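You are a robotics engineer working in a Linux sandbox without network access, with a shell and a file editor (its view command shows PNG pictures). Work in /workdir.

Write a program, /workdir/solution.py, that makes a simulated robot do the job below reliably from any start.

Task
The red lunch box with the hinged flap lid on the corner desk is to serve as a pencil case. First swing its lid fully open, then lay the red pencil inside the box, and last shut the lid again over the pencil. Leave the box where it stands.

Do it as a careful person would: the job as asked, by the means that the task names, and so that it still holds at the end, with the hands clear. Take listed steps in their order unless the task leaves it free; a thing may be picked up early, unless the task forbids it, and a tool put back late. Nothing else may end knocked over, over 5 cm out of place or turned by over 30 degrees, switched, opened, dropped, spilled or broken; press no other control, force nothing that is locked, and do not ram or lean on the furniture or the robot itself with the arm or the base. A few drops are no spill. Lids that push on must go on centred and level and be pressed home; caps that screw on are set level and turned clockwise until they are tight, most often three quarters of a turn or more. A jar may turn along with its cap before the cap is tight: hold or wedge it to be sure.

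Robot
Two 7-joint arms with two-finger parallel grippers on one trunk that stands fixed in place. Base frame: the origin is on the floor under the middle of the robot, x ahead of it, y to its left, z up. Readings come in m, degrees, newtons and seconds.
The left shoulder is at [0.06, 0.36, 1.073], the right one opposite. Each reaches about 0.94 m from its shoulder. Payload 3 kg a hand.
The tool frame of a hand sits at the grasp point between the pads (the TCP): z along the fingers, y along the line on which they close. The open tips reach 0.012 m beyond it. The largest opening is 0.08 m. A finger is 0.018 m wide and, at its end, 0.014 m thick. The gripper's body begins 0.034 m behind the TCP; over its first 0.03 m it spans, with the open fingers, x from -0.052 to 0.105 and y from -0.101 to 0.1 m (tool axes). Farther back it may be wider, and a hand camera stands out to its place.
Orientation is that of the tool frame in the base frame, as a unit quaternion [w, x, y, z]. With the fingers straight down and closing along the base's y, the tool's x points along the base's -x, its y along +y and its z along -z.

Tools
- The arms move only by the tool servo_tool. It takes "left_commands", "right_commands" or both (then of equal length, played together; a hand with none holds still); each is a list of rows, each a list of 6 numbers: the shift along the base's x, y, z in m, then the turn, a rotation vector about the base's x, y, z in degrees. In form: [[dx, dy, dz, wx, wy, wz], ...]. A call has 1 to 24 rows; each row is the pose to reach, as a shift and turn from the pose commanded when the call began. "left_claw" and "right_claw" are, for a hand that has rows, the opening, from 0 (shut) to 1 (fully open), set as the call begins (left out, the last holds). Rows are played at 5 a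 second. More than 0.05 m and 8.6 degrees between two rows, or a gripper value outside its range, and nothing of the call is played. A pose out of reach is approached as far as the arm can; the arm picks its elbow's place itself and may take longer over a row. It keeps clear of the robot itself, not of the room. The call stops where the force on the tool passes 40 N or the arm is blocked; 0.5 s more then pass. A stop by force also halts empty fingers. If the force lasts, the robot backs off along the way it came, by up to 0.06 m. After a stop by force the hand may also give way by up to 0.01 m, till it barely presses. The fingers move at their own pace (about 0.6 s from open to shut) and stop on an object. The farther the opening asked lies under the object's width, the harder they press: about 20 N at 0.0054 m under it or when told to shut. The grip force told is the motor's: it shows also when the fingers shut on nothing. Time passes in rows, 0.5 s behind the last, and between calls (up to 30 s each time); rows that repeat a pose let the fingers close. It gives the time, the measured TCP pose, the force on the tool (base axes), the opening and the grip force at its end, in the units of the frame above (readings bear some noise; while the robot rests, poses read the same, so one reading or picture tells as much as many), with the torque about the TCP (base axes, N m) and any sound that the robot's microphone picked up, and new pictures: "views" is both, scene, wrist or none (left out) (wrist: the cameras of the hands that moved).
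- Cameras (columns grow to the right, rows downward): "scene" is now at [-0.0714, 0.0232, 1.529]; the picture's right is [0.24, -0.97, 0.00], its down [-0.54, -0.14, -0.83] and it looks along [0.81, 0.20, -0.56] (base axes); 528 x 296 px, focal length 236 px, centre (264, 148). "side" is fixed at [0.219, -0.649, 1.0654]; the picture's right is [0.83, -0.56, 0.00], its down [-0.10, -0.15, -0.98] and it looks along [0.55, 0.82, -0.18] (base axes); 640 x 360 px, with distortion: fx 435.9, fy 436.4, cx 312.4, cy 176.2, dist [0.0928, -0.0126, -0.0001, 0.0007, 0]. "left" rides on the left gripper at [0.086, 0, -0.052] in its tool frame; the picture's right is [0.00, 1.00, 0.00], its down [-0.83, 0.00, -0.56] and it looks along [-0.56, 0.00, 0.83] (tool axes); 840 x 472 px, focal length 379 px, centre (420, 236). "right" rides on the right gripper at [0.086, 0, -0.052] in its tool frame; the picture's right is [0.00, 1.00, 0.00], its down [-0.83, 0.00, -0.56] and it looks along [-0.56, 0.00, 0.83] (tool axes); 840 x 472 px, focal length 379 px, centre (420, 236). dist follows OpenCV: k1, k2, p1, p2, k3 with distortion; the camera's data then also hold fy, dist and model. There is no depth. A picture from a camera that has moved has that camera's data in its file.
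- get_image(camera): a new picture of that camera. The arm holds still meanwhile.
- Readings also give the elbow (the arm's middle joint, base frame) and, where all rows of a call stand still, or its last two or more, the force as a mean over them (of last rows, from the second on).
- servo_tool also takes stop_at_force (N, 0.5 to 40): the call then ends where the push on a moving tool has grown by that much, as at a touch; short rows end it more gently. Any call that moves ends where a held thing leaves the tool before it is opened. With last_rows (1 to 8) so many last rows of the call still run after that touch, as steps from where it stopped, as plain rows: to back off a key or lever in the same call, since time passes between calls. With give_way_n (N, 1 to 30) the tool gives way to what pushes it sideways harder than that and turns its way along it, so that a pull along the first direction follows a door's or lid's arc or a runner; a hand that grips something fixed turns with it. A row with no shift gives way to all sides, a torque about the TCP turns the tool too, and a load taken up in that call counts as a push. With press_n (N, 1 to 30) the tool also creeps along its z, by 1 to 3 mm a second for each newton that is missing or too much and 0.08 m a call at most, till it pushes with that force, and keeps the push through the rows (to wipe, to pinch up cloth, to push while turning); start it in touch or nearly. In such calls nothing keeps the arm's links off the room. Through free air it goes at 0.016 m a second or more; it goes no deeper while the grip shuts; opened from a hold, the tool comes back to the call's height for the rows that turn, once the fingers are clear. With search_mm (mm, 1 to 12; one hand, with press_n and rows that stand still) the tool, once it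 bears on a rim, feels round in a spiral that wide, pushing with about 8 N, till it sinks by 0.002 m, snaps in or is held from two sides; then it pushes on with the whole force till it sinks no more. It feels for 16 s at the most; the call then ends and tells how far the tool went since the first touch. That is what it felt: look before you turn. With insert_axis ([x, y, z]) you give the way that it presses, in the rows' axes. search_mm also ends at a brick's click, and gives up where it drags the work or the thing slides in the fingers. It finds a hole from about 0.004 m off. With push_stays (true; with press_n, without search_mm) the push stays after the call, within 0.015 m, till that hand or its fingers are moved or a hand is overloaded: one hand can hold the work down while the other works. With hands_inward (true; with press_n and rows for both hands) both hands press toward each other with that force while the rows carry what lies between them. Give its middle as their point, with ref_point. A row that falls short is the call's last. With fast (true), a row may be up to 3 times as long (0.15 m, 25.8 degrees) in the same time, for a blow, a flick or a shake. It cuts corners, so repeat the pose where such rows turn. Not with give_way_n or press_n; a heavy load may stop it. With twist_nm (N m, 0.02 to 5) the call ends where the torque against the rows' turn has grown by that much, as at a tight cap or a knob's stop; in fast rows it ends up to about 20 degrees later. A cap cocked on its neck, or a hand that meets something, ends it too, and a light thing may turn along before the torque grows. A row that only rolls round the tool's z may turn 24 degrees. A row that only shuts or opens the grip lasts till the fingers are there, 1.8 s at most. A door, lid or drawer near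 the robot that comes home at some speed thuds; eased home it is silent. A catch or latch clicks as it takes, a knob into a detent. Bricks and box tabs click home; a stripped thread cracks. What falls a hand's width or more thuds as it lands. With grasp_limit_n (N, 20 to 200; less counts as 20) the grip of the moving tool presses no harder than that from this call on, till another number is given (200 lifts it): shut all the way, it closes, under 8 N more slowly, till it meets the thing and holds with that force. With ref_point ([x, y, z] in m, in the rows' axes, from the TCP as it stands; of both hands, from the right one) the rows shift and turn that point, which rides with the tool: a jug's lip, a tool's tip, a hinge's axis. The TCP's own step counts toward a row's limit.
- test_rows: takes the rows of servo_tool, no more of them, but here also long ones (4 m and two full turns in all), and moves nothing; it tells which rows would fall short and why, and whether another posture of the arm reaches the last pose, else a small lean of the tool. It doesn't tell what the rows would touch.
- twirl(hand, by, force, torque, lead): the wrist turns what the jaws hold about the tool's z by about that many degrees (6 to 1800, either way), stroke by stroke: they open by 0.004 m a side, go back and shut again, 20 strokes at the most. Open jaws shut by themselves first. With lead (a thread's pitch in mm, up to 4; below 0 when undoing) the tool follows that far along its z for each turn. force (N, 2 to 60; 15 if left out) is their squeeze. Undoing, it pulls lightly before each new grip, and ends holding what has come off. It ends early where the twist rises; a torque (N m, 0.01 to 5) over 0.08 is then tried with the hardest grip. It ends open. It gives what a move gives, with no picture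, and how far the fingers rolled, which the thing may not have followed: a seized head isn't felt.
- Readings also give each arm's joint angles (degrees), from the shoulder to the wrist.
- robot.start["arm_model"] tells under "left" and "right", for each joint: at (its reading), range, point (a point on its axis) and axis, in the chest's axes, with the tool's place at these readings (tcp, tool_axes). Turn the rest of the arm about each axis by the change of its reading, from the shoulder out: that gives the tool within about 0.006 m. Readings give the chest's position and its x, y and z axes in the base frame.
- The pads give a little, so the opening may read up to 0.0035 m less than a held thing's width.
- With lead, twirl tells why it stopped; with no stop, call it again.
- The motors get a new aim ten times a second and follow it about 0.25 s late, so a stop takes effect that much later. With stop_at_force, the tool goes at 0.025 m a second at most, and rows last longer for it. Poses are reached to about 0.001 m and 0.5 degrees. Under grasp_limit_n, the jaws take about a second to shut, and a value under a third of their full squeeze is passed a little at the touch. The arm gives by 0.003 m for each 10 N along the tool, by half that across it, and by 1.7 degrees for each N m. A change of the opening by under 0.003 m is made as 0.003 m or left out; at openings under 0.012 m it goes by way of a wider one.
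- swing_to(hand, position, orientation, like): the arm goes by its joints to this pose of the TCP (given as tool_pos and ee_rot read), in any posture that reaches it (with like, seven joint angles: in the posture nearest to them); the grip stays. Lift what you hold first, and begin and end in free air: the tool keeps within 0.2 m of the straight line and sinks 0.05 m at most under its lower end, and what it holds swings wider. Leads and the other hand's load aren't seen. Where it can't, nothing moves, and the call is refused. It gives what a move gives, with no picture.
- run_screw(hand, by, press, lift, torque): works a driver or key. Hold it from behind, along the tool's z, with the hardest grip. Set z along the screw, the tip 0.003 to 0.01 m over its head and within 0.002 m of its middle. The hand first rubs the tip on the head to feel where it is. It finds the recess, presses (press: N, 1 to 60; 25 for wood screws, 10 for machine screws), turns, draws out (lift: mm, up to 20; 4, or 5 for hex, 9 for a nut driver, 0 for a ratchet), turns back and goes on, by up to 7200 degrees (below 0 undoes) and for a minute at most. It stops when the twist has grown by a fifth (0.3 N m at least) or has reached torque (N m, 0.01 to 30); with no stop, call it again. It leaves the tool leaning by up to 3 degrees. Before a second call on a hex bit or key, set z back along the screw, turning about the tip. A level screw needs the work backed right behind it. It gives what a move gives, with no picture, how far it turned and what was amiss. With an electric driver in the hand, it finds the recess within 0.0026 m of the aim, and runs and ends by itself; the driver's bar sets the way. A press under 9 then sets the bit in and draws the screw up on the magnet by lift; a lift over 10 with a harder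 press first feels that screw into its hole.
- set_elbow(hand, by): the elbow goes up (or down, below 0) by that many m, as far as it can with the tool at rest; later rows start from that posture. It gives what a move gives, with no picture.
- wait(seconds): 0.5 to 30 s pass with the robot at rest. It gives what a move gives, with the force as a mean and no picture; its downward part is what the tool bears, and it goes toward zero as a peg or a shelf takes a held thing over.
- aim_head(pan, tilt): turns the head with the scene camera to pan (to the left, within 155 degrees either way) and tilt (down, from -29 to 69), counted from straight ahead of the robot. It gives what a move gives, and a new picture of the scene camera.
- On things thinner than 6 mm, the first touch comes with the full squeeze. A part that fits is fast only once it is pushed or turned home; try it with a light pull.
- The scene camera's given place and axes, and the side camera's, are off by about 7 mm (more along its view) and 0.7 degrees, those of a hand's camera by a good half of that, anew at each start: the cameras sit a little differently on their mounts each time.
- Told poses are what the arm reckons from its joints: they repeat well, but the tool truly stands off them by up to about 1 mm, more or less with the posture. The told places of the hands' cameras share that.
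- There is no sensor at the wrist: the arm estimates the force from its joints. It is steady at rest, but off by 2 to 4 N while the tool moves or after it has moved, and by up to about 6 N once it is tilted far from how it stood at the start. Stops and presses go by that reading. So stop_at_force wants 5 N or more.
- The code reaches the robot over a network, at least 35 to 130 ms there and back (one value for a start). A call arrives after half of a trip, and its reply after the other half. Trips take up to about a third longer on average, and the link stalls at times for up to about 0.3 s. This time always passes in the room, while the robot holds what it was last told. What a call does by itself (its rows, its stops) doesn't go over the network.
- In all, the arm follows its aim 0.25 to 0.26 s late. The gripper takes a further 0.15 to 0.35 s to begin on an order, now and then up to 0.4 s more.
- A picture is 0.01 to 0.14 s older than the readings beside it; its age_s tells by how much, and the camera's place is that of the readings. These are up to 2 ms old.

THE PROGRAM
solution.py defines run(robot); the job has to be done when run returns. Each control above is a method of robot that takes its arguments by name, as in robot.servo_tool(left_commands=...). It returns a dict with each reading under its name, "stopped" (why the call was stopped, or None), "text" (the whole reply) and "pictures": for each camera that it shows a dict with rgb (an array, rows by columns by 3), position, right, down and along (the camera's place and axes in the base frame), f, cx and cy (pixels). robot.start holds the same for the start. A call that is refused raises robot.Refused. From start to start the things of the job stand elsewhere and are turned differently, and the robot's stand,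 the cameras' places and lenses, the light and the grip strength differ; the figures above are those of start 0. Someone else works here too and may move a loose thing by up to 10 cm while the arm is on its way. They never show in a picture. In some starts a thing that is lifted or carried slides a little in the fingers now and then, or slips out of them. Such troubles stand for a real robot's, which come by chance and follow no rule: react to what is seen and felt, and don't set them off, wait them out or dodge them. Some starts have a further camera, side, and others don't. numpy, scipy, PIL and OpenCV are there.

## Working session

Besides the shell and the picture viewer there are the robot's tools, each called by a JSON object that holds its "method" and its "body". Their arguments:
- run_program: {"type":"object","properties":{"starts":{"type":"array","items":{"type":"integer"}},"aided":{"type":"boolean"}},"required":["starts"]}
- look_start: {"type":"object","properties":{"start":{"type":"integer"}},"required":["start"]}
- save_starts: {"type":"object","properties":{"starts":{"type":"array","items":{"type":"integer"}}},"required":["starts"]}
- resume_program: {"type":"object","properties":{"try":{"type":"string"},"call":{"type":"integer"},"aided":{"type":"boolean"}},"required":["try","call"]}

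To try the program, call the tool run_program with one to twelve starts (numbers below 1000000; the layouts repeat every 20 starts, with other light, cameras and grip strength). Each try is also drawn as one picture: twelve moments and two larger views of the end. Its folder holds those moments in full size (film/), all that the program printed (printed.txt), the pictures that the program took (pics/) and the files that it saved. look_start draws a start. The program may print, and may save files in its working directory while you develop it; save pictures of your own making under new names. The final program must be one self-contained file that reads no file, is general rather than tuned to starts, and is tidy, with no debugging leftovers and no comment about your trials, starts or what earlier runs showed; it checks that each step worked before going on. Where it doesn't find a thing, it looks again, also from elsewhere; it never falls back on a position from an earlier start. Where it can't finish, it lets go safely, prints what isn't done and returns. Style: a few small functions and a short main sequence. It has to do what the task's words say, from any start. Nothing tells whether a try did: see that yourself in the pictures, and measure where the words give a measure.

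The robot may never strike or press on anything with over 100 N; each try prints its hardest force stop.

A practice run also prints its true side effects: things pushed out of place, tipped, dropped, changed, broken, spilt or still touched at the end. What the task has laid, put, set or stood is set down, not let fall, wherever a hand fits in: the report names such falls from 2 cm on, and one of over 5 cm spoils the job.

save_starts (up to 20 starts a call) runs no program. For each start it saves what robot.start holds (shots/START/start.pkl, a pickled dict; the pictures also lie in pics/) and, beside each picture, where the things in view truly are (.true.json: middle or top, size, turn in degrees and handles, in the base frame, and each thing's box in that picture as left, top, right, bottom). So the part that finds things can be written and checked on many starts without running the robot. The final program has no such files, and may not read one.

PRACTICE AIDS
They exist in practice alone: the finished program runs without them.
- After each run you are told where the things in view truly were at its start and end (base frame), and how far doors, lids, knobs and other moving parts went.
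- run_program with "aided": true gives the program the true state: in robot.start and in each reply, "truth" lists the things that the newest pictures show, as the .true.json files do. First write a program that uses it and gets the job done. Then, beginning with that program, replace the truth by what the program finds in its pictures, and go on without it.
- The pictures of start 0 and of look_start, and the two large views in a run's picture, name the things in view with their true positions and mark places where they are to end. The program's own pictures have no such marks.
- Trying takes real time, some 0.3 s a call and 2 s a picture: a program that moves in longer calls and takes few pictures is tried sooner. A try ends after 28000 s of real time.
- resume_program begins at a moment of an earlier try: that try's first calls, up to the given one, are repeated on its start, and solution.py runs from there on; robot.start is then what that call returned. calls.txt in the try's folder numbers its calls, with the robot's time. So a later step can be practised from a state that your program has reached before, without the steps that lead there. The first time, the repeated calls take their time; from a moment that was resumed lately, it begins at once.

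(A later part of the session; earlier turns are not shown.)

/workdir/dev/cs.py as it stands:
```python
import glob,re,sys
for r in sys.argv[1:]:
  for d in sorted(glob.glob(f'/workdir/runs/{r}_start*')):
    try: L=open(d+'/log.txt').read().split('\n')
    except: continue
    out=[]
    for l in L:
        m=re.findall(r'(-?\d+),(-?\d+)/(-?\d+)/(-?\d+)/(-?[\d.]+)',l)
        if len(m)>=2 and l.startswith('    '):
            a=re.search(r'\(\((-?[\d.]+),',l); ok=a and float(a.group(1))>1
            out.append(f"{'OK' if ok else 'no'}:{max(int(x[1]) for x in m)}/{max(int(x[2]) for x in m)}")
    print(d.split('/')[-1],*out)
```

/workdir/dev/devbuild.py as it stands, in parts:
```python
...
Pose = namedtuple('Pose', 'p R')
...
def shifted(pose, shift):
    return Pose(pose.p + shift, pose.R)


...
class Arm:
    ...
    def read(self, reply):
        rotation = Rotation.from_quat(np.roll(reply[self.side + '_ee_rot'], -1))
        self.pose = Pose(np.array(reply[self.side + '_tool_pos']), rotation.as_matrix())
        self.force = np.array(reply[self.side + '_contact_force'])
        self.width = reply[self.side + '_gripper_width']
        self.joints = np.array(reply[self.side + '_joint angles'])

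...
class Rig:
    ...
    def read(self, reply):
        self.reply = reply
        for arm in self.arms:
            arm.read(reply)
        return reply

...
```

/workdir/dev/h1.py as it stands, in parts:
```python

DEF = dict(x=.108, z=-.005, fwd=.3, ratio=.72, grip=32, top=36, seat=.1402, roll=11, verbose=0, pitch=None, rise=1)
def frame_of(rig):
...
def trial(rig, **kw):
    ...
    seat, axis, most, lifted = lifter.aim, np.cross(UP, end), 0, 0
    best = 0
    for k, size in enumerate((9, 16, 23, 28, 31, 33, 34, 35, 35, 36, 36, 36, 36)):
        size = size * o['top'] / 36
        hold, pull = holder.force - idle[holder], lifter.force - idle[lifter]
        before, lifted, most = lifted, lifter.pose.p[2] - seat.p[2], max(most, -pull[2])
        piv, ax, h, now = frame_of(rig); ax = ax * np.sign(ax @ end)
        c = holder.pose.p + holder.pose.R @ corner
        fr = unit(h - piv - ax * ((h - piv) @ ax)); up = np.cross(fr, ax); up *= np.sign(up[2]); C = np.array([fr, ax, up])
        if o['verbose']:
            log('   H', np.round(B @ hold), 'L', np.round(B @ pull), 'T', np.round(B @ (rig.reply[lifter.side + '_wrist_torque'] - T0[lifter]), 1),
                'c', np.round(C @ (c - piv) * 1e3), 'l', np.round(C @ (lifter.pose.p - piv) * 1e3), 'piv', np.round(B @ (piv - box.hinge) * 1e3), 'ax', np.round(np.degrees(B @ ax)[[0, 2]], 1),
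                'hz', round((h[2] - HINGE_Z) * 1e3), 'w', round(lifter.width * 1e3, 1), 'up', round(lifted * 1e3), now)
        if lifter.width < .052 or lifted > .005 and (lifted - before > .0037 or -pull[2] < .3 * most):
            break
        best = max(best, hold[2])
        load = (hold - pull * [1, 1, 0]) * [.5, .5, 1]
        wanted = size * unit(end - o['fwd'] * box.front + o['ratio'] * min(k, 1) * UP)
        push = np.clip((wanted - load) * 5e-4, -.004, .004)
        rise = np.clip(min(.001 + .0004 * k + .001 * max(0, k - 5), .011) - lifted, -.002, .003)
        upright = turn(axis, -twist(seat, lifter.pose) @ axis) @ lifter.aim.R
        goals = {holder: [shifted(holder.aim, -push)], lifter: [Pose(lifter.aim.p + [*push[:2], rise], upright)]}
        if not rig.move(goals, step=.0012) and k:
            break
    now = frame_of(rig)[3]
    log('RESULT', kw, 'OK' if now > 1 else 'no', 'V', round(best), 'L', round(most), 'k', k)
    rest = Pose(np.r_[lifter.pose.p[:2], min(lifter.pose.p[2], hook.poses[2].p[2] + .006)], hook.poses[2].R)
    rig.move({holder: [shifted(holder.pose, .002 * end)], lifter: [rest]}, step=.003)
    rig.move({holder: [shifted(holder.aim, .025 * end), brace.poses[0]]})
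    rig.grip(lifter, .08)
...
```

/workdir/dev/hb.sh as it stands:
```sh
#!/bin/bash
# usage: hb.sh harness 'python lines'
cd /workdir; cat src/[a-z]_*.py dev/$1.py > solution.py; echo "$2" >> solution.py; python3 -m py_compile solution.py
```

```bash
cd /workdir; python3 - <<'EOF'
s=open('dev/h1.py').read()
s=s.replace("pitch=None, rise=1)","pitch=None, rise=1, drag=0)")
s=s.replace("goals = {holder: [shifted(holder.aim, -push)], lifter: [Pose(lifter.aim.p + [*push[:2], rise], upright)]}",
"drag = o['drag'] * (k > 2) * box.front\n        goals = {holder: [shifted(holder.aim, drag - push)], lifter: [Pose(lifter.aim.p + drag + [*push[:2], rise], upright)]}")
s=s.replace("up *= np.sign(up[2]); C = np.array([fr, ax, up])","up *= np.sign(up[2]); t = np.radians(2.6 + now); C = np.array([fr * np.cos(t) - up * np.sin(t), ax, up * np.cos(t) + fr * np.sin(t)])")
open('dev/h1.py','w').write(s)
EOF
bash dev/hb.sh h1 'GOAL=None; TESTS=[dict(verbose=1, x=.102, z=-.001, ratio=1.1), dict(verbose=1, x=.102, z=-.0025, ratio=1.1), dict(verbose=1, x=.102, z=.001, ratio=1.1), dict(verbose=1, x=.102, drag=.002), dict(verbose=1, x=.102, drag=.002, fwd=.1)]'
```

```text
(no output)
```

{"method": "run_program", "body": {"starts": [77,58018], "aided": true}}

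```text
start 77: the program ran to its end; ended at 322 s after 196 calls; force stops 2, the hardest at 40 N; side effects: none; picture: runs/105_start77/film.png
truly, at the start (base frame, m): lunch box lid middle [0.837, -0.017, 0.797], turned to -0.0 degrees (shut 0.0, open 105.0); pencil middle [0.678, 0.291, 0.734], turned 18.0 degrees; circuit sketch middle [0.707, 0.214, 0.73], its own corners [[0.599, 0.232, 0.73], [0.681, 0.108, 0.73], [0.814, 0.196, 0.73], [0.733, 0.32, 0.73]], 100% lying open
truly, at the end (base frame, m): lunch box lid middle [0.826, 0.01, 0.797], turned to -0.0 degrees (shut 0.0, open 105.0); pencil middle [0.678, 0.291, 0.734], turned 18.0 degrees; lunch box top [0.826, 0.007, 0.734], turned -178.0 degrees; lunch box middle [0.826, 0.007, 0.752], turned -178.0 degrees; timing sketch middle [0.761, -0.017, 0.73], its own corners [[0.718, -0.165, 0.73], [0.877, -0.12, 0.73], [0.805, 0.13, 0.73], [0.646, 0.085, 0.731]], 100% lying open; mug cover middle [0.965, 0.229, 0.834], turned 0.0 degrees; mug middle [0.947, 0.232, 0.773], turned 170.0 degrees; test wire middle [0.934, 0.234, 0.731]; circuit sketch middle [0.707, 0.214, 0.73], its own corners [[0.599, 0.232, 0.73], [0.681, 0.108, 0.73], [0.814, 0.196, 0.73], [0.733, 0.32, 0.73]], 100% lying open; pen middle [0.971, -0.15, 0.734], turned 0.0 degrees; memory card box middle [0.819, 0.381, 0.741], turned 20.0 degrees; coaster middle [0.819, 0.381, 0.732], turned 0.0 degrees; keyboard middle [1.275, 0.066, 0.741], turned 0.0 degrees
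truly, parts that move: lunch box lid turns from 0 (shut) to 105 (open) degrees: -0 at the start, -0 to 0.2 on the way, -0 at the end; office chair seat turns from 0 (shut) to 360 (open) degrees: -0 at the start, -0 to -0 on the way, -0 at the end

start 58018: the program ran to its end; ended at 353 s after 212 calls; force stops 3, the hardest at 40 N; side effects: none; picture: runs/105_start58018/film.png
truly, at the start (base frame, m): lunch box lid middle [0.754, -0.211, 0.797], turned to -0.0 degrees (shut 0.0, open 105.0); pencil middle [0.746, 0.133, 0.734], turned -172.0 degrees; lunch box middle [0.753, -0.213, 0.752], turned 153.0 degrees; timing sketch middle [0.762, -0.168, 0.73], its own corners [[0.741, -0.321, 0.73], [0.891, -0.252, 0.73], [0.782, -0.016, 0.73], [0.633, -0.084, 0.731]], 100% lying open
truly, at the end (base frame, m): lunch box lid middle [0.764, -0.184, 0.797], turned to -0.0 degrees (shut 0.0, open 105.0); pencil middle [0.746, 0.133, 0.734], turned -172.0 degrees; timing sketch middle [0.78, -0.161, 0.73], its own corners [[0.747, -0.312, 0.73], [0.902, -0.255, 0.73], [0.813, -0.011, 0.73], [0.658, -0.067, 0.731]], 100% lying open; lunch box middle [0.763, -0.187, 0.752], turned 154.0 degrees; circuit sketch middle [0.707, 0.064, 0.73], its own corners [[0.599, 0.082, 0.73], [0.681, -0.042, 0.73], [0.814, 0.046, 0.73], [0.733, 0.17, 0.731]], 100% lying open; mug cover middle [0.965, 0.079, 0.834], turned 0.0 degrees; pen middle [0.971, -0.3, 0.734], turned 0.0 degrees; mug middle [0.947, 0.082, 0.773], turned 170.0 degrees; test wire middle [0.934, 0.084, 0.731]; memory card box middle [0.819, 0.231, 0.741], turned 20.0 degrees; coaster middle [0.819, 0.231, 0.732], turned 0.0 degrees; fleece wrap middle [0.87, -0.561, 0.79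], its own corners [[1.167, -0.641, 0.765], [0.685, -0.287, 0.658], [0.789, -0.547, 0.42], [1.068, -0.683, 0.594]], 17% lying open
truly, parts that move: lunch box lid turns from 0 (shut) to 105 (open) degrees: -0 at the start, -0 to 2.7 on the way, -0 at the end
```

```bash
cd /workdir; grep 'RESULT' runs/105_*/log.txt | cut -c1-200; grep -h 'TRIAL\|RESULT\|^   H\|!!' runs/105_start77/log.txt | cut -c1-160 | awk '/TRIAL/{n++;k=0} {k++} (k==1||k>3)'
```

```text
runs/105_start58018/log.txt:RESULT {'verbose': 1, 'x': 0.102, 'z': -0.001, 'ratio': 1.1} no V 15 L 11 k 6
runs/105_start58018/log.txt:RESULT {'verbose': 1, 'x': 0.102, 'z': -0.0025, 'ratio': 1.1} no V 18 L 12 k 6
runs/105_start58018/log.txt:RESULT {'verbose': 1, 'x': 0.102, 'z': 0.001, 'ratio': 1.1} no V 24 L 17 k 12
runs/105_start58018/log.txt:RESULT {'verbose': 1, 'x': 0.102, 'drag': 0.002} OK V 20 L 19 k 12
runs/105_start58018/log.txt:RESULT {'verbose': 1, 'x': 0.102, 'drag': 0.002, 'fwd': 0.1} no V 20 L 17 k 12
runs/105_start77/log.txt:RESULT {'verbose': 1, 'x': 0.102, 'z': -0.001, 'ratio': 1.1} no V 15 L 15 k 7
runs/105_start77/log.txt:RESULT {'verbose': 1, 'x': 0.102, 'z': -0.0025, 'ratio': 1.1} no V 23 L 16 k 9
runs/105_start77/log.txt:RESULT {'verbose': 1, 'x': 0.102, 'z': 0.001, 'ratio': 1.1} no V 26 L 20 k 12
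runs/105_start77/log.txt:RESULT {'verbose': 1, 'x': 0.102, 'drag': 0.002} no V 21 L 19 k 12
runs/105_start77/log.txt:RESULT {'verbose': 1, 'x': 0.102, 'drag': 0.002, 'fwd': 0.1} no V 20 L 20 k 12
TRIAL {'verbose': 1, 'x': 0.102, 'z': -0.001, 'ratio': 1.1} head 91 left brace [ 0.12 -0.64 -0.76] [-0.78  0.41 -0.47] [-0.009, -0.014, 0.012] hook [-0.14 -0.19
   H [-5. 10.  6.] L [  1. -10.  -0.] T [-0.7 -0.1  0. ] c [104. 102.  -7.] l [150.  -8.  -2.] piv [0. 0. 2.] ax [-0.5  1.7] hz 8 w 57.7 up 0 0.0
   H [-6. 16.  9.] L [  6. -16.  -6.] T [-1.4 -0.1  0. ] c [104. 101.  -8.] l [150.  -8.  -2.] piv [ 1. -0.  1.] ax [-0.5  1.1] hz 8 w 57.7 up -1 0.1
   H [-5. 15. 12.] L [  4. -18. -10.] T [-1.5 -0.4  0.3] c [107. 100. -13.] l [151.  -8.  -2.] piv [-0. -1.  1.] ax [-1.1  1.1] hz 10 w 58.1 up 1 0.1
   H [-5. 20. 14.] L [  4. -22. -12.] T [-1.6 -0.4  0.3] c [106.  99. -14.] l [150.  -8.  -1.] piv [ 1. -0.  0.] ax [-1.1  0.6] hz 9 w 58.8 up 2 0.1
   H [-6. 22. 15.] L [  5. -24. -15.] T [-1.1 -0.5  0.4] c [107.  98. -17.] l [150.  -7.  -1.] piv [ 1. -0.  0.] ax [-1.1  0. ] hz 10 w 59.9 up 3 0.1
   H [-6. 17. 13.] L [  5. -22. -15.] T [-1.  -0.5  0.4] c [109.  98. -23.] l [150.  -6.  -1.] piv [ 0.  0. -1.] ax [-1.1  0. ] hz 11 w 59.9 up 4 0.1
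   !! stopped in row 4 (right hand): the force on the tool passed its limit at 40 N (the readings are from after the stop); the commanded pose is now the measur
RESULT {'verbose': 1, 'x': 0.102, 'z': -0.001, 'ratio': 1.1} no V 15 L 15 k 7
TRIAL {'verbose': 1, 'x': 0.102, 'z': -0.0025, 'ratio': 1.1} head 90 left brace [ 0.12 -0.64 -0.76] [-0.78  0.41 -0.47] [-0.009, -0.014, 0.012] hook [-0.03 -0.1
   H [-4. 13.  5.] L [  0. -10.  -6.] T [-0.8 -0.4  0.2] c [109. 102.  -8.] l [152.  -7.  -1.] piv [-1. -3.  1.] ax [-2.3  1.1] hz 8 w 58.5 up -1 0.0
   H [-7. 18. 11.] L [  5. -15.  -9.] T [-1.3 -0.3  0.2] c [109. 101.  -7.] l [152.  -8.  -1.] piv [ 0. -3. -1.] ax [-2.3  0. ] hz 9 w 58.5 up 1 0.1
   H [-6. 19. 14.] L [  5. -16. -12.] T [-1.6 -0.5  0.2] c [110. 100.  -9.] l [152.  -7.  -1.] piv [ 0. -3. -1.] ax [-2.3  0. ] hz 9 w 58.8 up 1 0.1
   H [-6. 22. 15.] L [  5. -20. -16.] T [-1.3 -0.5  0.4] c [110. 100. -13.] l [152.  -6.  -0.] piv [ 1. -4.  0.] ax [-2.9 -0.6] hz 10 w 59.6 up 3 0.1
   H [-6. 23. 17.] L [  5. -19. -15.] T [-1.3 -0.6  0.3] c [111.  99. -17.] l [152.  -6.   0.] piv [ 1. -4.  0.] ax [-2.9 -0.6] hz 10 w 59.6 up 3 0.1
   H [-8. 23. 18.] L [  7. -19. -15.] T [-1.3 -0.5  0.1] c [111.  99. -19.] l [152.  -5.  -0.] piv [ 0. -3.  2.] ax [-2.3 -1.7] hz 12 w 60.7 up 5 0.1
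   H [-8. 26. 20.] L [  6. -21. -14.] T [-1.5 -0.5  0.3] c [111.  99. -20.] l [151.  -5.   1.] piv [ 1. -2.  5.] ax [-2.3 -3.4] hz 12 w 61.8 up 6 0.1
   H [-8. 22. 23.] L [  6. -22. -15.] T [-1.4 -0.5  0.3] c [111.  99. -22.] l [152.  -4.   1.] piv [ 0. -3.  4.] ax [-2.3 -3.4] hz 13 w 61.8 up 7 0.1
   !! stopped in row 2 (right hand): the force on the tool passed its limit at 40 N (the readings are from after the stop); the commanded pose is now the measur
RESULT {'verbose': 1, 'x': 0.102, 'z': -0.0025, 'ratio': 1.1} no V 23 L 16 k 9
TRIAL {'verbose': 1, 'x': 0.102, 'z': 0.001, 'ratio': 1.1} head 90 left brace [ 0.12 -0.64 -0.76] [-0.78  0.41 -0.47] [-0.009, -0.014, 0.012] hook [-0.14 -0.19 
   H [-5. 12.  6.] L [  4. -12.  -4.] T [-0.6  0.2  0.3] c [106. 101.  -2.] l [151.  -7.  -1.] piv [-1. -1.  0.] ax [-1.2  0.6] hz 6 w 59.2 up -1 0.0
   H [-5. 17. 12.] L [  4. -18. -10.] T [-1.   0.1  0.4] c [106. 102.  -2.] l [151.  -6.  -0.] piv [-0. -2.  0.] ax [-1.2  0. ] hz 6 w 59.6 up -1 0.1
   H [-7. 19. 15.] L [  3. -18. -12.] T [-1.1 -0.1  0.5] c [108. 101.  -6.] l [151.  -6.  -1.] piv [-0. -2.  0.] ax [-1.8  0. ] hz 8 w 59.6 up 1 0.1
   H [-6. 19. 15.] L [  6. -20. -14.] T [-1.  -0.1  0.4] c [110.  99. -10.] l [151.  -7.  -1.] piv [-0. -2.  0.] ax [-2.4 -0.6] hz 10 w 59.6 up 3 0.1
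   H [-6. 21. 17.] L [  5. -21. -14.] T [-1.4 -0.   0.5] c [109.  99. -14.] l [150.  -6.  -0.] piv [-0. -2.  0.] ax [-1.8 -0.6] hz 10 w 59.9 up 3 0.1
   H [-7. 22. 19.] L [  6. -21. -14.] T [-1.4  0.1  0.4] c [110.  99. -14.] l [150.  -5.  -0.] piv [-0. -2.  2.] ax [-1.8 -1.7] hz 10 w 60.7 up 4 0.1
   H [-7. 22. 19.] L [  5. -20. -16.] T [-1.3 -0.1  0.3] c [110.  98. -17.] l [150.  -6.  -1.] piv [-0. -1.  3.] ax [-1.8 -2.9] hz 12 w 61.4 up 5 0.1
   H [-8. 25. 21.] L [  7. -23. -18.] T [-1.5 -0.1  0.2] c [111.  98. -21.] l [151.  -5.  -0.] piv [-1. -1.  4.] ax [-1.8 -3.4] hz 14 w 61.8 up 8 0.1
   H [-8. 25. 26.] L [  4. -23. -20.] T [-1.7 -0.1  0.5] c [110.  98. -22.] l [150.  -5.   0.] piv [-0. -1.  4.] ax [-1.8 -3.4] hz 14 w 61.8 up 8 0.1
   H [-9. 23. 24.] L [  7. -23. -20.] T [-1.5 -0.2  0.4] c [110.  99. -24.] l [151.  -4.  -0.] piv [-1. -3.  3.] ax [-1.8 -2.9] hz 16 w 61.8 up 10 0.1
   H [-9. 25. 26.] L [  5. -23. -19.] T [-1.7 -0.4  0.7] c [110.  98. -24.] l [150.  -5.   0.] piv [-0. -3.  3.] ax [-2.4 -2.9] hz 16 w 61.8 up 10 0.1
RESULT {'verbose': 1, 'x': 0.102, 'z': 0.001, 'ratio': 1.1} no V 26 L 20 k 12
TRIAL {'verbose': 1, 'x': 0.102, 'drag': 0.002} head 90 left brace [ 0.12 -0.64 -0.76] [-0.78  0.41 -0.47] [-0.009, -0.014, 0.012] hook [-0.03 -0.19 -0.98] 1 id
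   H [-3. 11.  6.] L [  5. -12.  -5.] T [-0.4  0.   0. ] c [108. 101. -12.] l [152.  -8.  -1.] piv [-1. -2.  2.] ax [-1.8  1.7] hz 8 w 57.7 up -1 0.0
   H [-4. 19. 10.] L [  6. -20.  -8.] T [-1.  -0.2  0.1] c [108. 100. -11.] l [152.  -7.  -2.] piv [-0. -2.  0.] ax [-1.8  0.6] hz 9 w 57.7 up 0 0.1
   H [-8. 22. 13.] L [  6. -23. -14.] T [-1.2 -0.2 -0.1] c [109.  98. -11.] l [152.  -7.  -1.] piv [ 2. -1. -1.] ax [-1.8  0. ] hz 9 w 58.8 up 1 0.1
   H [-10.  23.  16.] L [  6. -26. -16.] T [-0.8 -0.4 -0. ] c [108.  98. -12.] l [151.  -6.  -1.] piv [ 5. -1.  0.] ax [-1.8 -0.6] hz 10 w 59.9 up 2 0.1
   H [-9. 25. 16.] L [  6. -26. -15.] T [-0.8 -0.3  0. ] c [108.  98. -12.] l [151.  -6.  -0.] piv [ 7. -1.  2.] ax [-1.8 -1.7] hz 11 w 60.7 up 4 0.1
   H [-9. 24. 16.] L [  5. -25. -14.] T [-0.9 -0.2  0.3] c [109.  98. -14.] l [151.  -5.   0.] piv [ 9. -1.  4.] ax [-1.8 -2.9] hz 12 w 61.4 up 5 0.1
   H [-10.  28.  20.] L [  9. -31. -15.] T [-1.  -0.   0.3] c [110.  98. -14.] l [152.  -5.   1.] piv [11. -1.  6.] ax [-1.8 -3.4] hz 12 w 61.8 up 6 0.1
   H [-8. 25. 18.] L [  6. -26. -16.] T [-1.1 -0.3  0.2] c [109.  98. -14.] l [151.  -5.   1.] piv [13. -1.  5.] ax [-1.8 -3.4] hz 12 w 61.8 up 6 0.1
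   H [-9. 28. 20.] L [  7. -30. -16.] T [-1.4 -0.3  0.5] c [110.  99. -16.] l [152.  -4.   1.] piv [15. -2.  6.] ax [-1.8 -4. ] hz 14 w 62.2 up 8 0.1
   H [-11.  28.  21.] L [  8. -30. -17.] T [-1.4 -0.4  0.2] c [110.  98. -17.] l [151.  -4.   0.] piv [17. -2.  5.] ax [-1.8 -4. ] hz 16 w 62.2 up 10 0.1
   H [-10.  28.  19.] L [  6. -30. -19.] T [-1.6 -0.5  0.3] c [111.  98. -18.] l [151.  -5.  -0.] piv [19. -3.  4.] ax [-2.4 -4. ] hz 18 w 62.2 up 11 0.1
RESULT {'verbose': 1, 'x': 0.102, 'drag': 0.002} no V 21 L 19 k 12
TRIAL {'verbose': 1, 'x': 0.102, 'drag': 0.002, 'fwd': 0.1} head 90 left brace [ 0.12 -0.64 -0.76] [-0.78  0.41 -0.47] [-0.009, -0.014, 0.012] hook [-0.14 -0.19
   H [-4. 13.  5.] L [  0. -16.  -4.] T [-0.6 -0.1  0.4] c [107. 101. -10.] l [150.  -7.  -2.] piv [-1. -0.  2.] ax [-1.1  1.1] hz 8 w 57.7 up -1 0.0
   H [-5. 17. 10.] L [ -0. -19.  -9.] T [-1.2 -0.4  0.6] c [107. 100. -10.] l [151.  -8.  -1.] piv [ 0. -1.  1.] ax [-1.7  1.1] hz 8 w 57.7 up 0 0.1
   H [-5. 22. 14.] L [  1. -21. -13.] T [-1.4 -0.5  0.7] c [108.  99. -10.] l [151.  -7.  -2.] piv [ 3. -3. -1.] ax [-2.3  0. ] hz 9 w 59.2 up 1 0.1
   H [-6. 25. 16.] L [  1. -25. -12.] T [-0.9 -0.4  0.6] c [107.  99.  -9.] l [151.  -6.  -0.] piv [ 6. -3.  1.] ax [-2.9 -1.1] hz 9 w 60.7 up 2 0.1
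   H [-7. 25. 17.] L [  2. -25. -13.] T [-1.  -0.3  0.7] c [108.  98. -10.] l [152.  -5.   1.] piv [ 8. -4.  3.] ax [-3.4 -2.3] hz 10 w 61.4 up 4 0.1
   H [-6. 28. 19.] L [  3. -27. -14.] T [-1.  -0.1  0.8] c [107.  98. -10.] l [151.  -6.   0.] piv [12. -5.  4.] ax [-4.  -2.9] hz 11 w 61.4 up 5 0.1
   H [-7. 29. 20.] L [ -1. -28. -15.] T [-1.2 -0.3  1.1] c [106.  99. -10.] l [151.  -4.  -0.] piv [14. -6.  5.] ax [-4.  -3.4] hz 12 w 61.8 up 6 0.1
   H [-6. 29. 20.] L [  1. -27. -16.] T [-1.4 -0.3  1.1] c [107.  98. -11.] l [151.  -6.   1.] piv [16. -6.  5.] ax [-4.6 -3.4] hz 12 w 61.8 up 6 0.1
   H [-5. 28. 20.] L [  1. -29. -18.] T [-1.4 -0.4  1.2] c [107.  97. -13.] l [151.  -6.  -0.] piv [18. -6.  5.] ax [-4.6 -3.4] hz 14 w 61.8 up 7 0.1
   H [-3. 29. 19.] L [ -1. -29. -18.] T [-1.6 -0.6  1.4] c [108.  98. -15.] l [151.  -5.   0.] piv [20. -7.  4.] ax [-4.6 -3.4] hz 15 w 61.8 up 9 0.1
   H [-5. 29. 19.] L [ -1. -30. -20.] T [-1.7 -0.9  1.2] c [107.  98. -17.] l [151.  -4.  -1.] piv [22. -6.  4.] ax [-4.  -3.4] hz 17 w 61.8 up 11 0.1
RESULT {'verbose': 1, 'x': 0.102, 'drag': 0.002, 'fwd': 0.1} no V 20 L 20 k 12
```

```bash
cd /workdir; python3 dev/cs.py '0[3-9]*' | awk 'NF>1' | sed 's/_start/ /' | sort -k2,2n -s | cut -c1-150 | awk '{k=$2; $1="";$2=""; a[k]=a[k] " |" $0} END{for(k in a) print k, a[k]}' | sort -n | cut -c1-200
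```

```text
0  |  OK:12/0 |  OK:10/4 |  no:21/17 OK:20/8 |  OK:14/6
1  |  OK:14/9 |  no:22/23 no:22/19 |  no:22/22 no:19/14 |  no:16/8 OK:19/13 |  no:12/10 no:4/2 OK:15/10
2  |  OK:14/8 |  OK:14/6
4  |  OK:18/11
5  |  OK:19/6 |  OK:13/3
8  |  OK:20/17
10  |  OK:15/8 |  OK:13/5
11  |  no:15/10 OK:21/14
13  |  OK:14/8 |  OK:12/5
14  |  OK:20/11
16  |  OK:21/4 |  OK:12/4
17  |  OK:18/14 |  OK:16/11 |  OK:21/14 |  no:17/14 OK:21/15
18  |  OK:19/18
19  |  OK:16/13 |  OK:14/12
20  |  OK:7/5 |  OK:10/3
21  |  OK:7/6
22  |  OK:19/15 |  no:21/15 no:20/17 OK:20/17 |  OK:21/16
24  |  OK:14/8 |  OK:16/3
26  |  OK:21/14
28  |  no:12/7 OK:18/8
30  |  OK:12/12
31  |  OK:16/9 |  no:4/5 OK:16/8 |  no:20/15 OK:15/8
32  |  OK:13/3
33  |  OK:10/4
34  |  OK:20/12
37  |  OK:22/27 |  OK:20/14
39  |  OK:19/11
40  |  no:20/15 OK:19/17 |  no:22/19 OK:20/16 |  no:18/16 no:22/23 OK:20/19
41  |  OK:21/21
43  |  no:20/14 OK:21/12 |  OK:21/14
44  |  OK:20/6 |  OK:13/7
45  |  OK:14/8
48  |  OK:20/10
50  |  no:17/16 OK:20/16 |  no:14/10 no:16/12 OK:19/11
51  |  OK:19/7
55  |  OK:14/9
58  |  OK:16/10
60  |  OK:10/6
61  |  OK:13/5
62  |  OK:11/5
63  |  OK:9/8
64  |  OK:12/6 |  OK:13/8
65  |  OK:12/2
66  |  OK:21/15
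67  |  OK:12/7
69  |  OK:19/6
73  |  OK:19/16
74  |  OK:21/17
75  |  OK:13/6
76  |  OK:15/4
77  |  no:21/22 no:18/16 no:16/15 OK:21/15 |  no:21/20 OK:18/17
79  |  OK:20/6
100  |  OK:12/5
101  |  no:22/13 no:3/2 OK:19/10 |  no:22/20 no:20/19 OK:21/14
102  |  OK:10/5
104  |  OK:14/7
106  |  OK:23/6
108  |  OK:12/4
109  |  OK:12/11
113  |  OK:15/11
114  |  OK:21/18
116  |  OK:12/5
117  |  no:22/20 OK:16/16 |  OK:21/18
124  |  OK:15/10
144  |  OK:20/10
164  |  OK:10/7
2004  |  OK:16/12
28014  |  no:21/18 no:21/22 no:22/21 no:22/17 OK:20/14
30000  |  OK:10/6
35012  |  OK:12/0
38018  |  OK:21/20
```

```bash
cd /workdir; cat runs/099_start40000/printed.txt | head; for d in runs/0{79,86,87,99}_* runs/100_*; do n=$(grep -c swing_to $d/calls.txt); t=$(tail -1 $d/calls.txt); echo "$(basename $d) $t"; done | awk '{printf "%s:%s  ", $1, $3} NR%6==0{print ""}'
```

```text
079_start10000:356.7  079_start1003:397.2  079_start11013:379.9  079_start12008:416.1  079_start2004:340.8  079_start3015:460.1  
079_start4010:314.2  079_start5018:405.2  079_start6017:321.5  079_start7011:396.1  079_start8012:294.6  079_start9005:306.3  
086_start20004:370.8  086_start21003:446.5  086_start22015:412.4  086_start23001:496.1  086_start24002:331.9  086_start25006:353.0  
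086_start26007:304.1  086_start27009:353.4  086_start28014:379.4  086_start29016:343.1  087_start30000:609.4  087_start31005:303.7  
087_start32008:364.7  087_start33010:353.3  087_start34011:321.9  087_start35012:300.7  087_start36013:376.0  087_start37017:332.3  
087_start38018:461.1  087_start39019:355.3  099_start40000:337.7  099_start41001:425.3  099_start42002:317.5  099_start43003:559.3  
099_start44004:365.7  099_start45005:327.3  099_start46006:376.3  099_start47007:319.9  099_start48008:356.2  099_start49009:340.9  
100_start50010:934.8  100_start51011:379.4  100_start52012:284.7  100_start53013:373.0  100_start54014:304.9  100_start55015:398.1  
100_start56016:330.2  100_start57017:406.6  100_start58018:968.1  100_start59019:372.9  
```

```bash
cd /workdir; for d in runs/0[3-9]*_start77 runs/*_start28014; do echo $d; grep -h '^    .*/.*/.*/' $d/log.txt 2>/dev/null | grep -v swing | cut -c1-260; done; grep -h 'TRIAL\|RESULT\|^   H\|!!' runs/105_start58018/log.txt | cut -c1-160 | awk '/TRIAL/{n++;k=0} {k++} (n==4) && (k==1||k>5)'
```

```text
runs/077_start77
    3,1/1/0/-0.0 8,4/3/1/0.0 12,5/5/0/0.0 19,10/7/0/0.1 22,14/13/1/0.1 23,16/13/1/0.1 26,16/15/5/0.1 25,18/14/4/0.1 27,19/12/5/0.1 28,20/17/6/0.1 28,21/18/7/0.1 28,21/22/8/0.1 29,21/22/10/0.1 0.0618 ((0.1, [0.836, -0.089, 0.779]), (-179.0, 4))
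    1,-2/-0/-0/-0.0 14,3/3/0/0.0 7,2/5/1/0.0 13,2/5/2/0.0 17,2/7/3/0.0 29,6/8/3/-0.0 25,10/8/2/-0.0 30,17/12/2/0.0 27,18/16/4/0.0 0.05 ((-0.0, [0.834, -0.085, 0.775]), (-171.0, 0))
    3,-2/1/0/-0.0 11,1/3/0/0.0 13,5/5/-1/0.0 20,11/10/-0/0.1 22,13/12/2/0.1 24,16/15/3/0.1 16,3/5/9/0.0 0.0611 ((0.0, [0.841, -0.089, 0.775]), (-168.0, 4))
    4,0/-1/1/-0.0 11,2/-1/0/0.0 13,6/2/-0/0.0 23,12/9/1/0.1 23,15/9/1/0.1 26,16/12/3/0.1 27,17/11/3/0.1 27,16/11/5/0.1 30,19/13/6/0.1 30,20/12/7/0.1 31,21/15/7/0.2 26,16/1/18/6.6 0.0618 ((6.6, [0.82, -0.068, 0.778]), (-172.0, 2))
runs/085_start77
    3,-1/1/-0/-0.0 9,2/2/-0/0.0 13,7/4/-1/0.1 19,11/8/0/0.1 22,15/11/1/0.1 23,16/13/3/0.1 26,17/14/4/0.1 24,18/14/4/0.1 27,19/15/5/0.1 29,20/16/6/0.1 28,20/16/8/0.5 27,20/17/9/0.7 29,21/20/11/0.8 0.0622 ((0.8, [0.839, -0.088, 0.779]), (-178.0, 4))
    2,-3/1/0/-0.0 8,-0/2/0/0.0 13,4/5/-0/0.1 23,11/12/-0/0.1 21,14/14/0/0.1 25,16/15/4/0.1 25,16/16/3/0.1 27,18/16/5/0.1 28,18/16/5/0.1 28,18/17/6/0.2 27,18/2/18/6.3 0.0618 ((6.3, [0.829, -0.072, 0.78]), (-178.0, 2))
runs/086_start28014
runs/088_start28014
    2,1/-1/0/-0.0 10,4/-0/1/0.0 12,7/2/1/0.0 20,11/6/1/0.1 20,14/8/1/0.1 24,18/11/1/0.1 25,18/12/2/0.1 27,20/14/4/0.1 28,21/14/7/0.2 28,20/14/7/0.1 30,20/15/9/0.2 28,20/16/9/0.2 29,21/18/10/0.2 0.0617 ((0.2, [0.678, -0.102, 0.778]), (152.0, 4))
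    1,-1/0/0/-0.0 9,0/0/1/0.0 12,7/5/0/0.1 19,10/9/1/0.1 22,16/12/1/0.1 23,16/16/3/0.1 27,18/16/3/0.1 27,19/16/4/0.1 29,19/16/6/0.1 27,19/18/6/0.1 29,19/20/8/0.1 30,21/22/8/0.1 19,9/14/13/0.0 0.0619 ((0.0, [0.672, -0.087, 0.778]), (150.0, 4))
    1,-1/-0/-0/0.0 8,2/2/0/0.0 12,6/6/1/0.1 19,11/8/1/0.1 23,15/12/2/0.1 24,16/12/2/0.1 26,16/13/3/0.1 26,18/14/4/0.1 28,20/15/6/0.1 28,20/16/7/0.1 29,21/17/8/0.1 28,20/20/8/0.1 29,22/21/10/0.1 0.0616 ((0.1, [0.666, -0.075, 0.778]), (149.0, 4))
    0,0/0/0/0.0 8,1/0/1/0.0 13,7/4/1/0.1 17,12/8/0/0.1 11,3/4/5/0.0 17,3/3/4/0.0 25,9/4/3/-0.0 28,15/9/2/-0.0 28,18/12/4/0.0 26,21/14/5/0.0 29,22/16/8/0.1 28,20/17/10/0.1 27,22/17/10/0.1 0.0614 ((0.1, [0.688, -0.123, 0.777]), (173.0, 4))
    1,-1/-0/0/0.0 10,1/-0/1/0.0 15,8/4/-0/0.1 19,12/7/1/0.1 22,15/9/2/0.1 26,18/13/3/0.1 28,16/13/3/0.1 28,18/13/4/0.2 31,18/14/6/0.2 25,20/-2/15/5.3 0.0617 ((5.3, [0.683, -0.118, 0.776]), (172.0, 1))
runs/104_start28014
TRIAL {'verbose': 1, 'x': 0.102, 'drag': 0.002} head 63 right brace [-0.   -0.67 -0.74] [-0.62  0.59 -0.53] [-0.009, -0.014, 0.012] hook [-0.14 -0.19 -0.97] 1 i
   H [-6. 23. 13.] L [  6. -22.  -9.] T [-1.7 -0.1  0.1] c [106.  99. -12.] l [150.  -8.  -2.] piv [-4. -1.  1.] ax [-1.2  1.1] hz 9 w 57.6 up 1 0.1
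   H [-7. 24. 14.] L [  7. -23. -12.] T [-1.7 -0.1  0. ] c [106. 100. -12.] l [150.  -6.  -1.] piv [-2. -0.  0.] ax [-0.6  0.6] hz 9 w 58.7 up 2 0.1
   H [-8. 26. 18.] L [  8. -27. -16.] T [-1.4 -0.2  0.2] c [106.  99. -12.] l [149.  -6.  -0.] piv [-1. -0. -1.] ax [-0.6  0. ] hz 9 w 59.7 up 2 0.1
   H [-6. 27. 15.] L [  7. -26. -15.] T [-1.2 -0.3  0. ] c [106.  99. -13.] l [149.  -5.  -0.] piv [ 1. -0.  1.] ax [-0.6 -1.1] hz 11 w 60.6 up 4 0.1
   H [-10.  27.  17.] L [  9. -27. -16.] T [-1.1 -0.2  0.2] c [106.  98. -14.] l [150.  -5.  -0.] piv [2. 0. 2.] ax [-0.6 -1.7] hz 12 w 61.3 up 5 0.1
   H [-9. 26. 17.] L [  7. -26. -16.] T [-1.4 -0.3  0.2] c [106.  99. -15.] l [149.  -4.   1.] piv [ 6. -0.  4.] ax [-0.6 -2.9] hz 13 w 61.8 up 8 0.1
   H [-10.  31.  20.] L [  9. -29. -18.] T [-1.5 -0.2  0.2] c [107.  98. -16.] l [150.  -5.   1.] piv [ 6. -0.  5.] ax [-0.6 -3.4] hz 14 w 61.9 up 9 0.2
   H [-9. 29. 19.] L [  7. -27. -17.] T [-1.6 -0.3  0.4] c [107. 100. -17.] l [149.  -4.   0.] piv [ 9. -1.  4.] ax [-0.6 -3.4] hz 15 w 62.1 up 9 0.2
   H [-8. 29. 18.] L [  7. -28. -19.] T [-1.7 -0.5  0.4] c [108.  98. -17.] l [150.  -5.   4.] piv [11. -1.  4.] ax [-1.2 -3.4] hz 16 w 62.1 up 11 1.2
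RESULT {'verbose': 1, 'x': 0.102, 'drag': 0.002} OK V 20 L 19 k 12
   !! stopped in row 4 (right hand): the force on the tool passed its limit at 40 N (the readings are from after the stop); the commanded pose is now the measur
```

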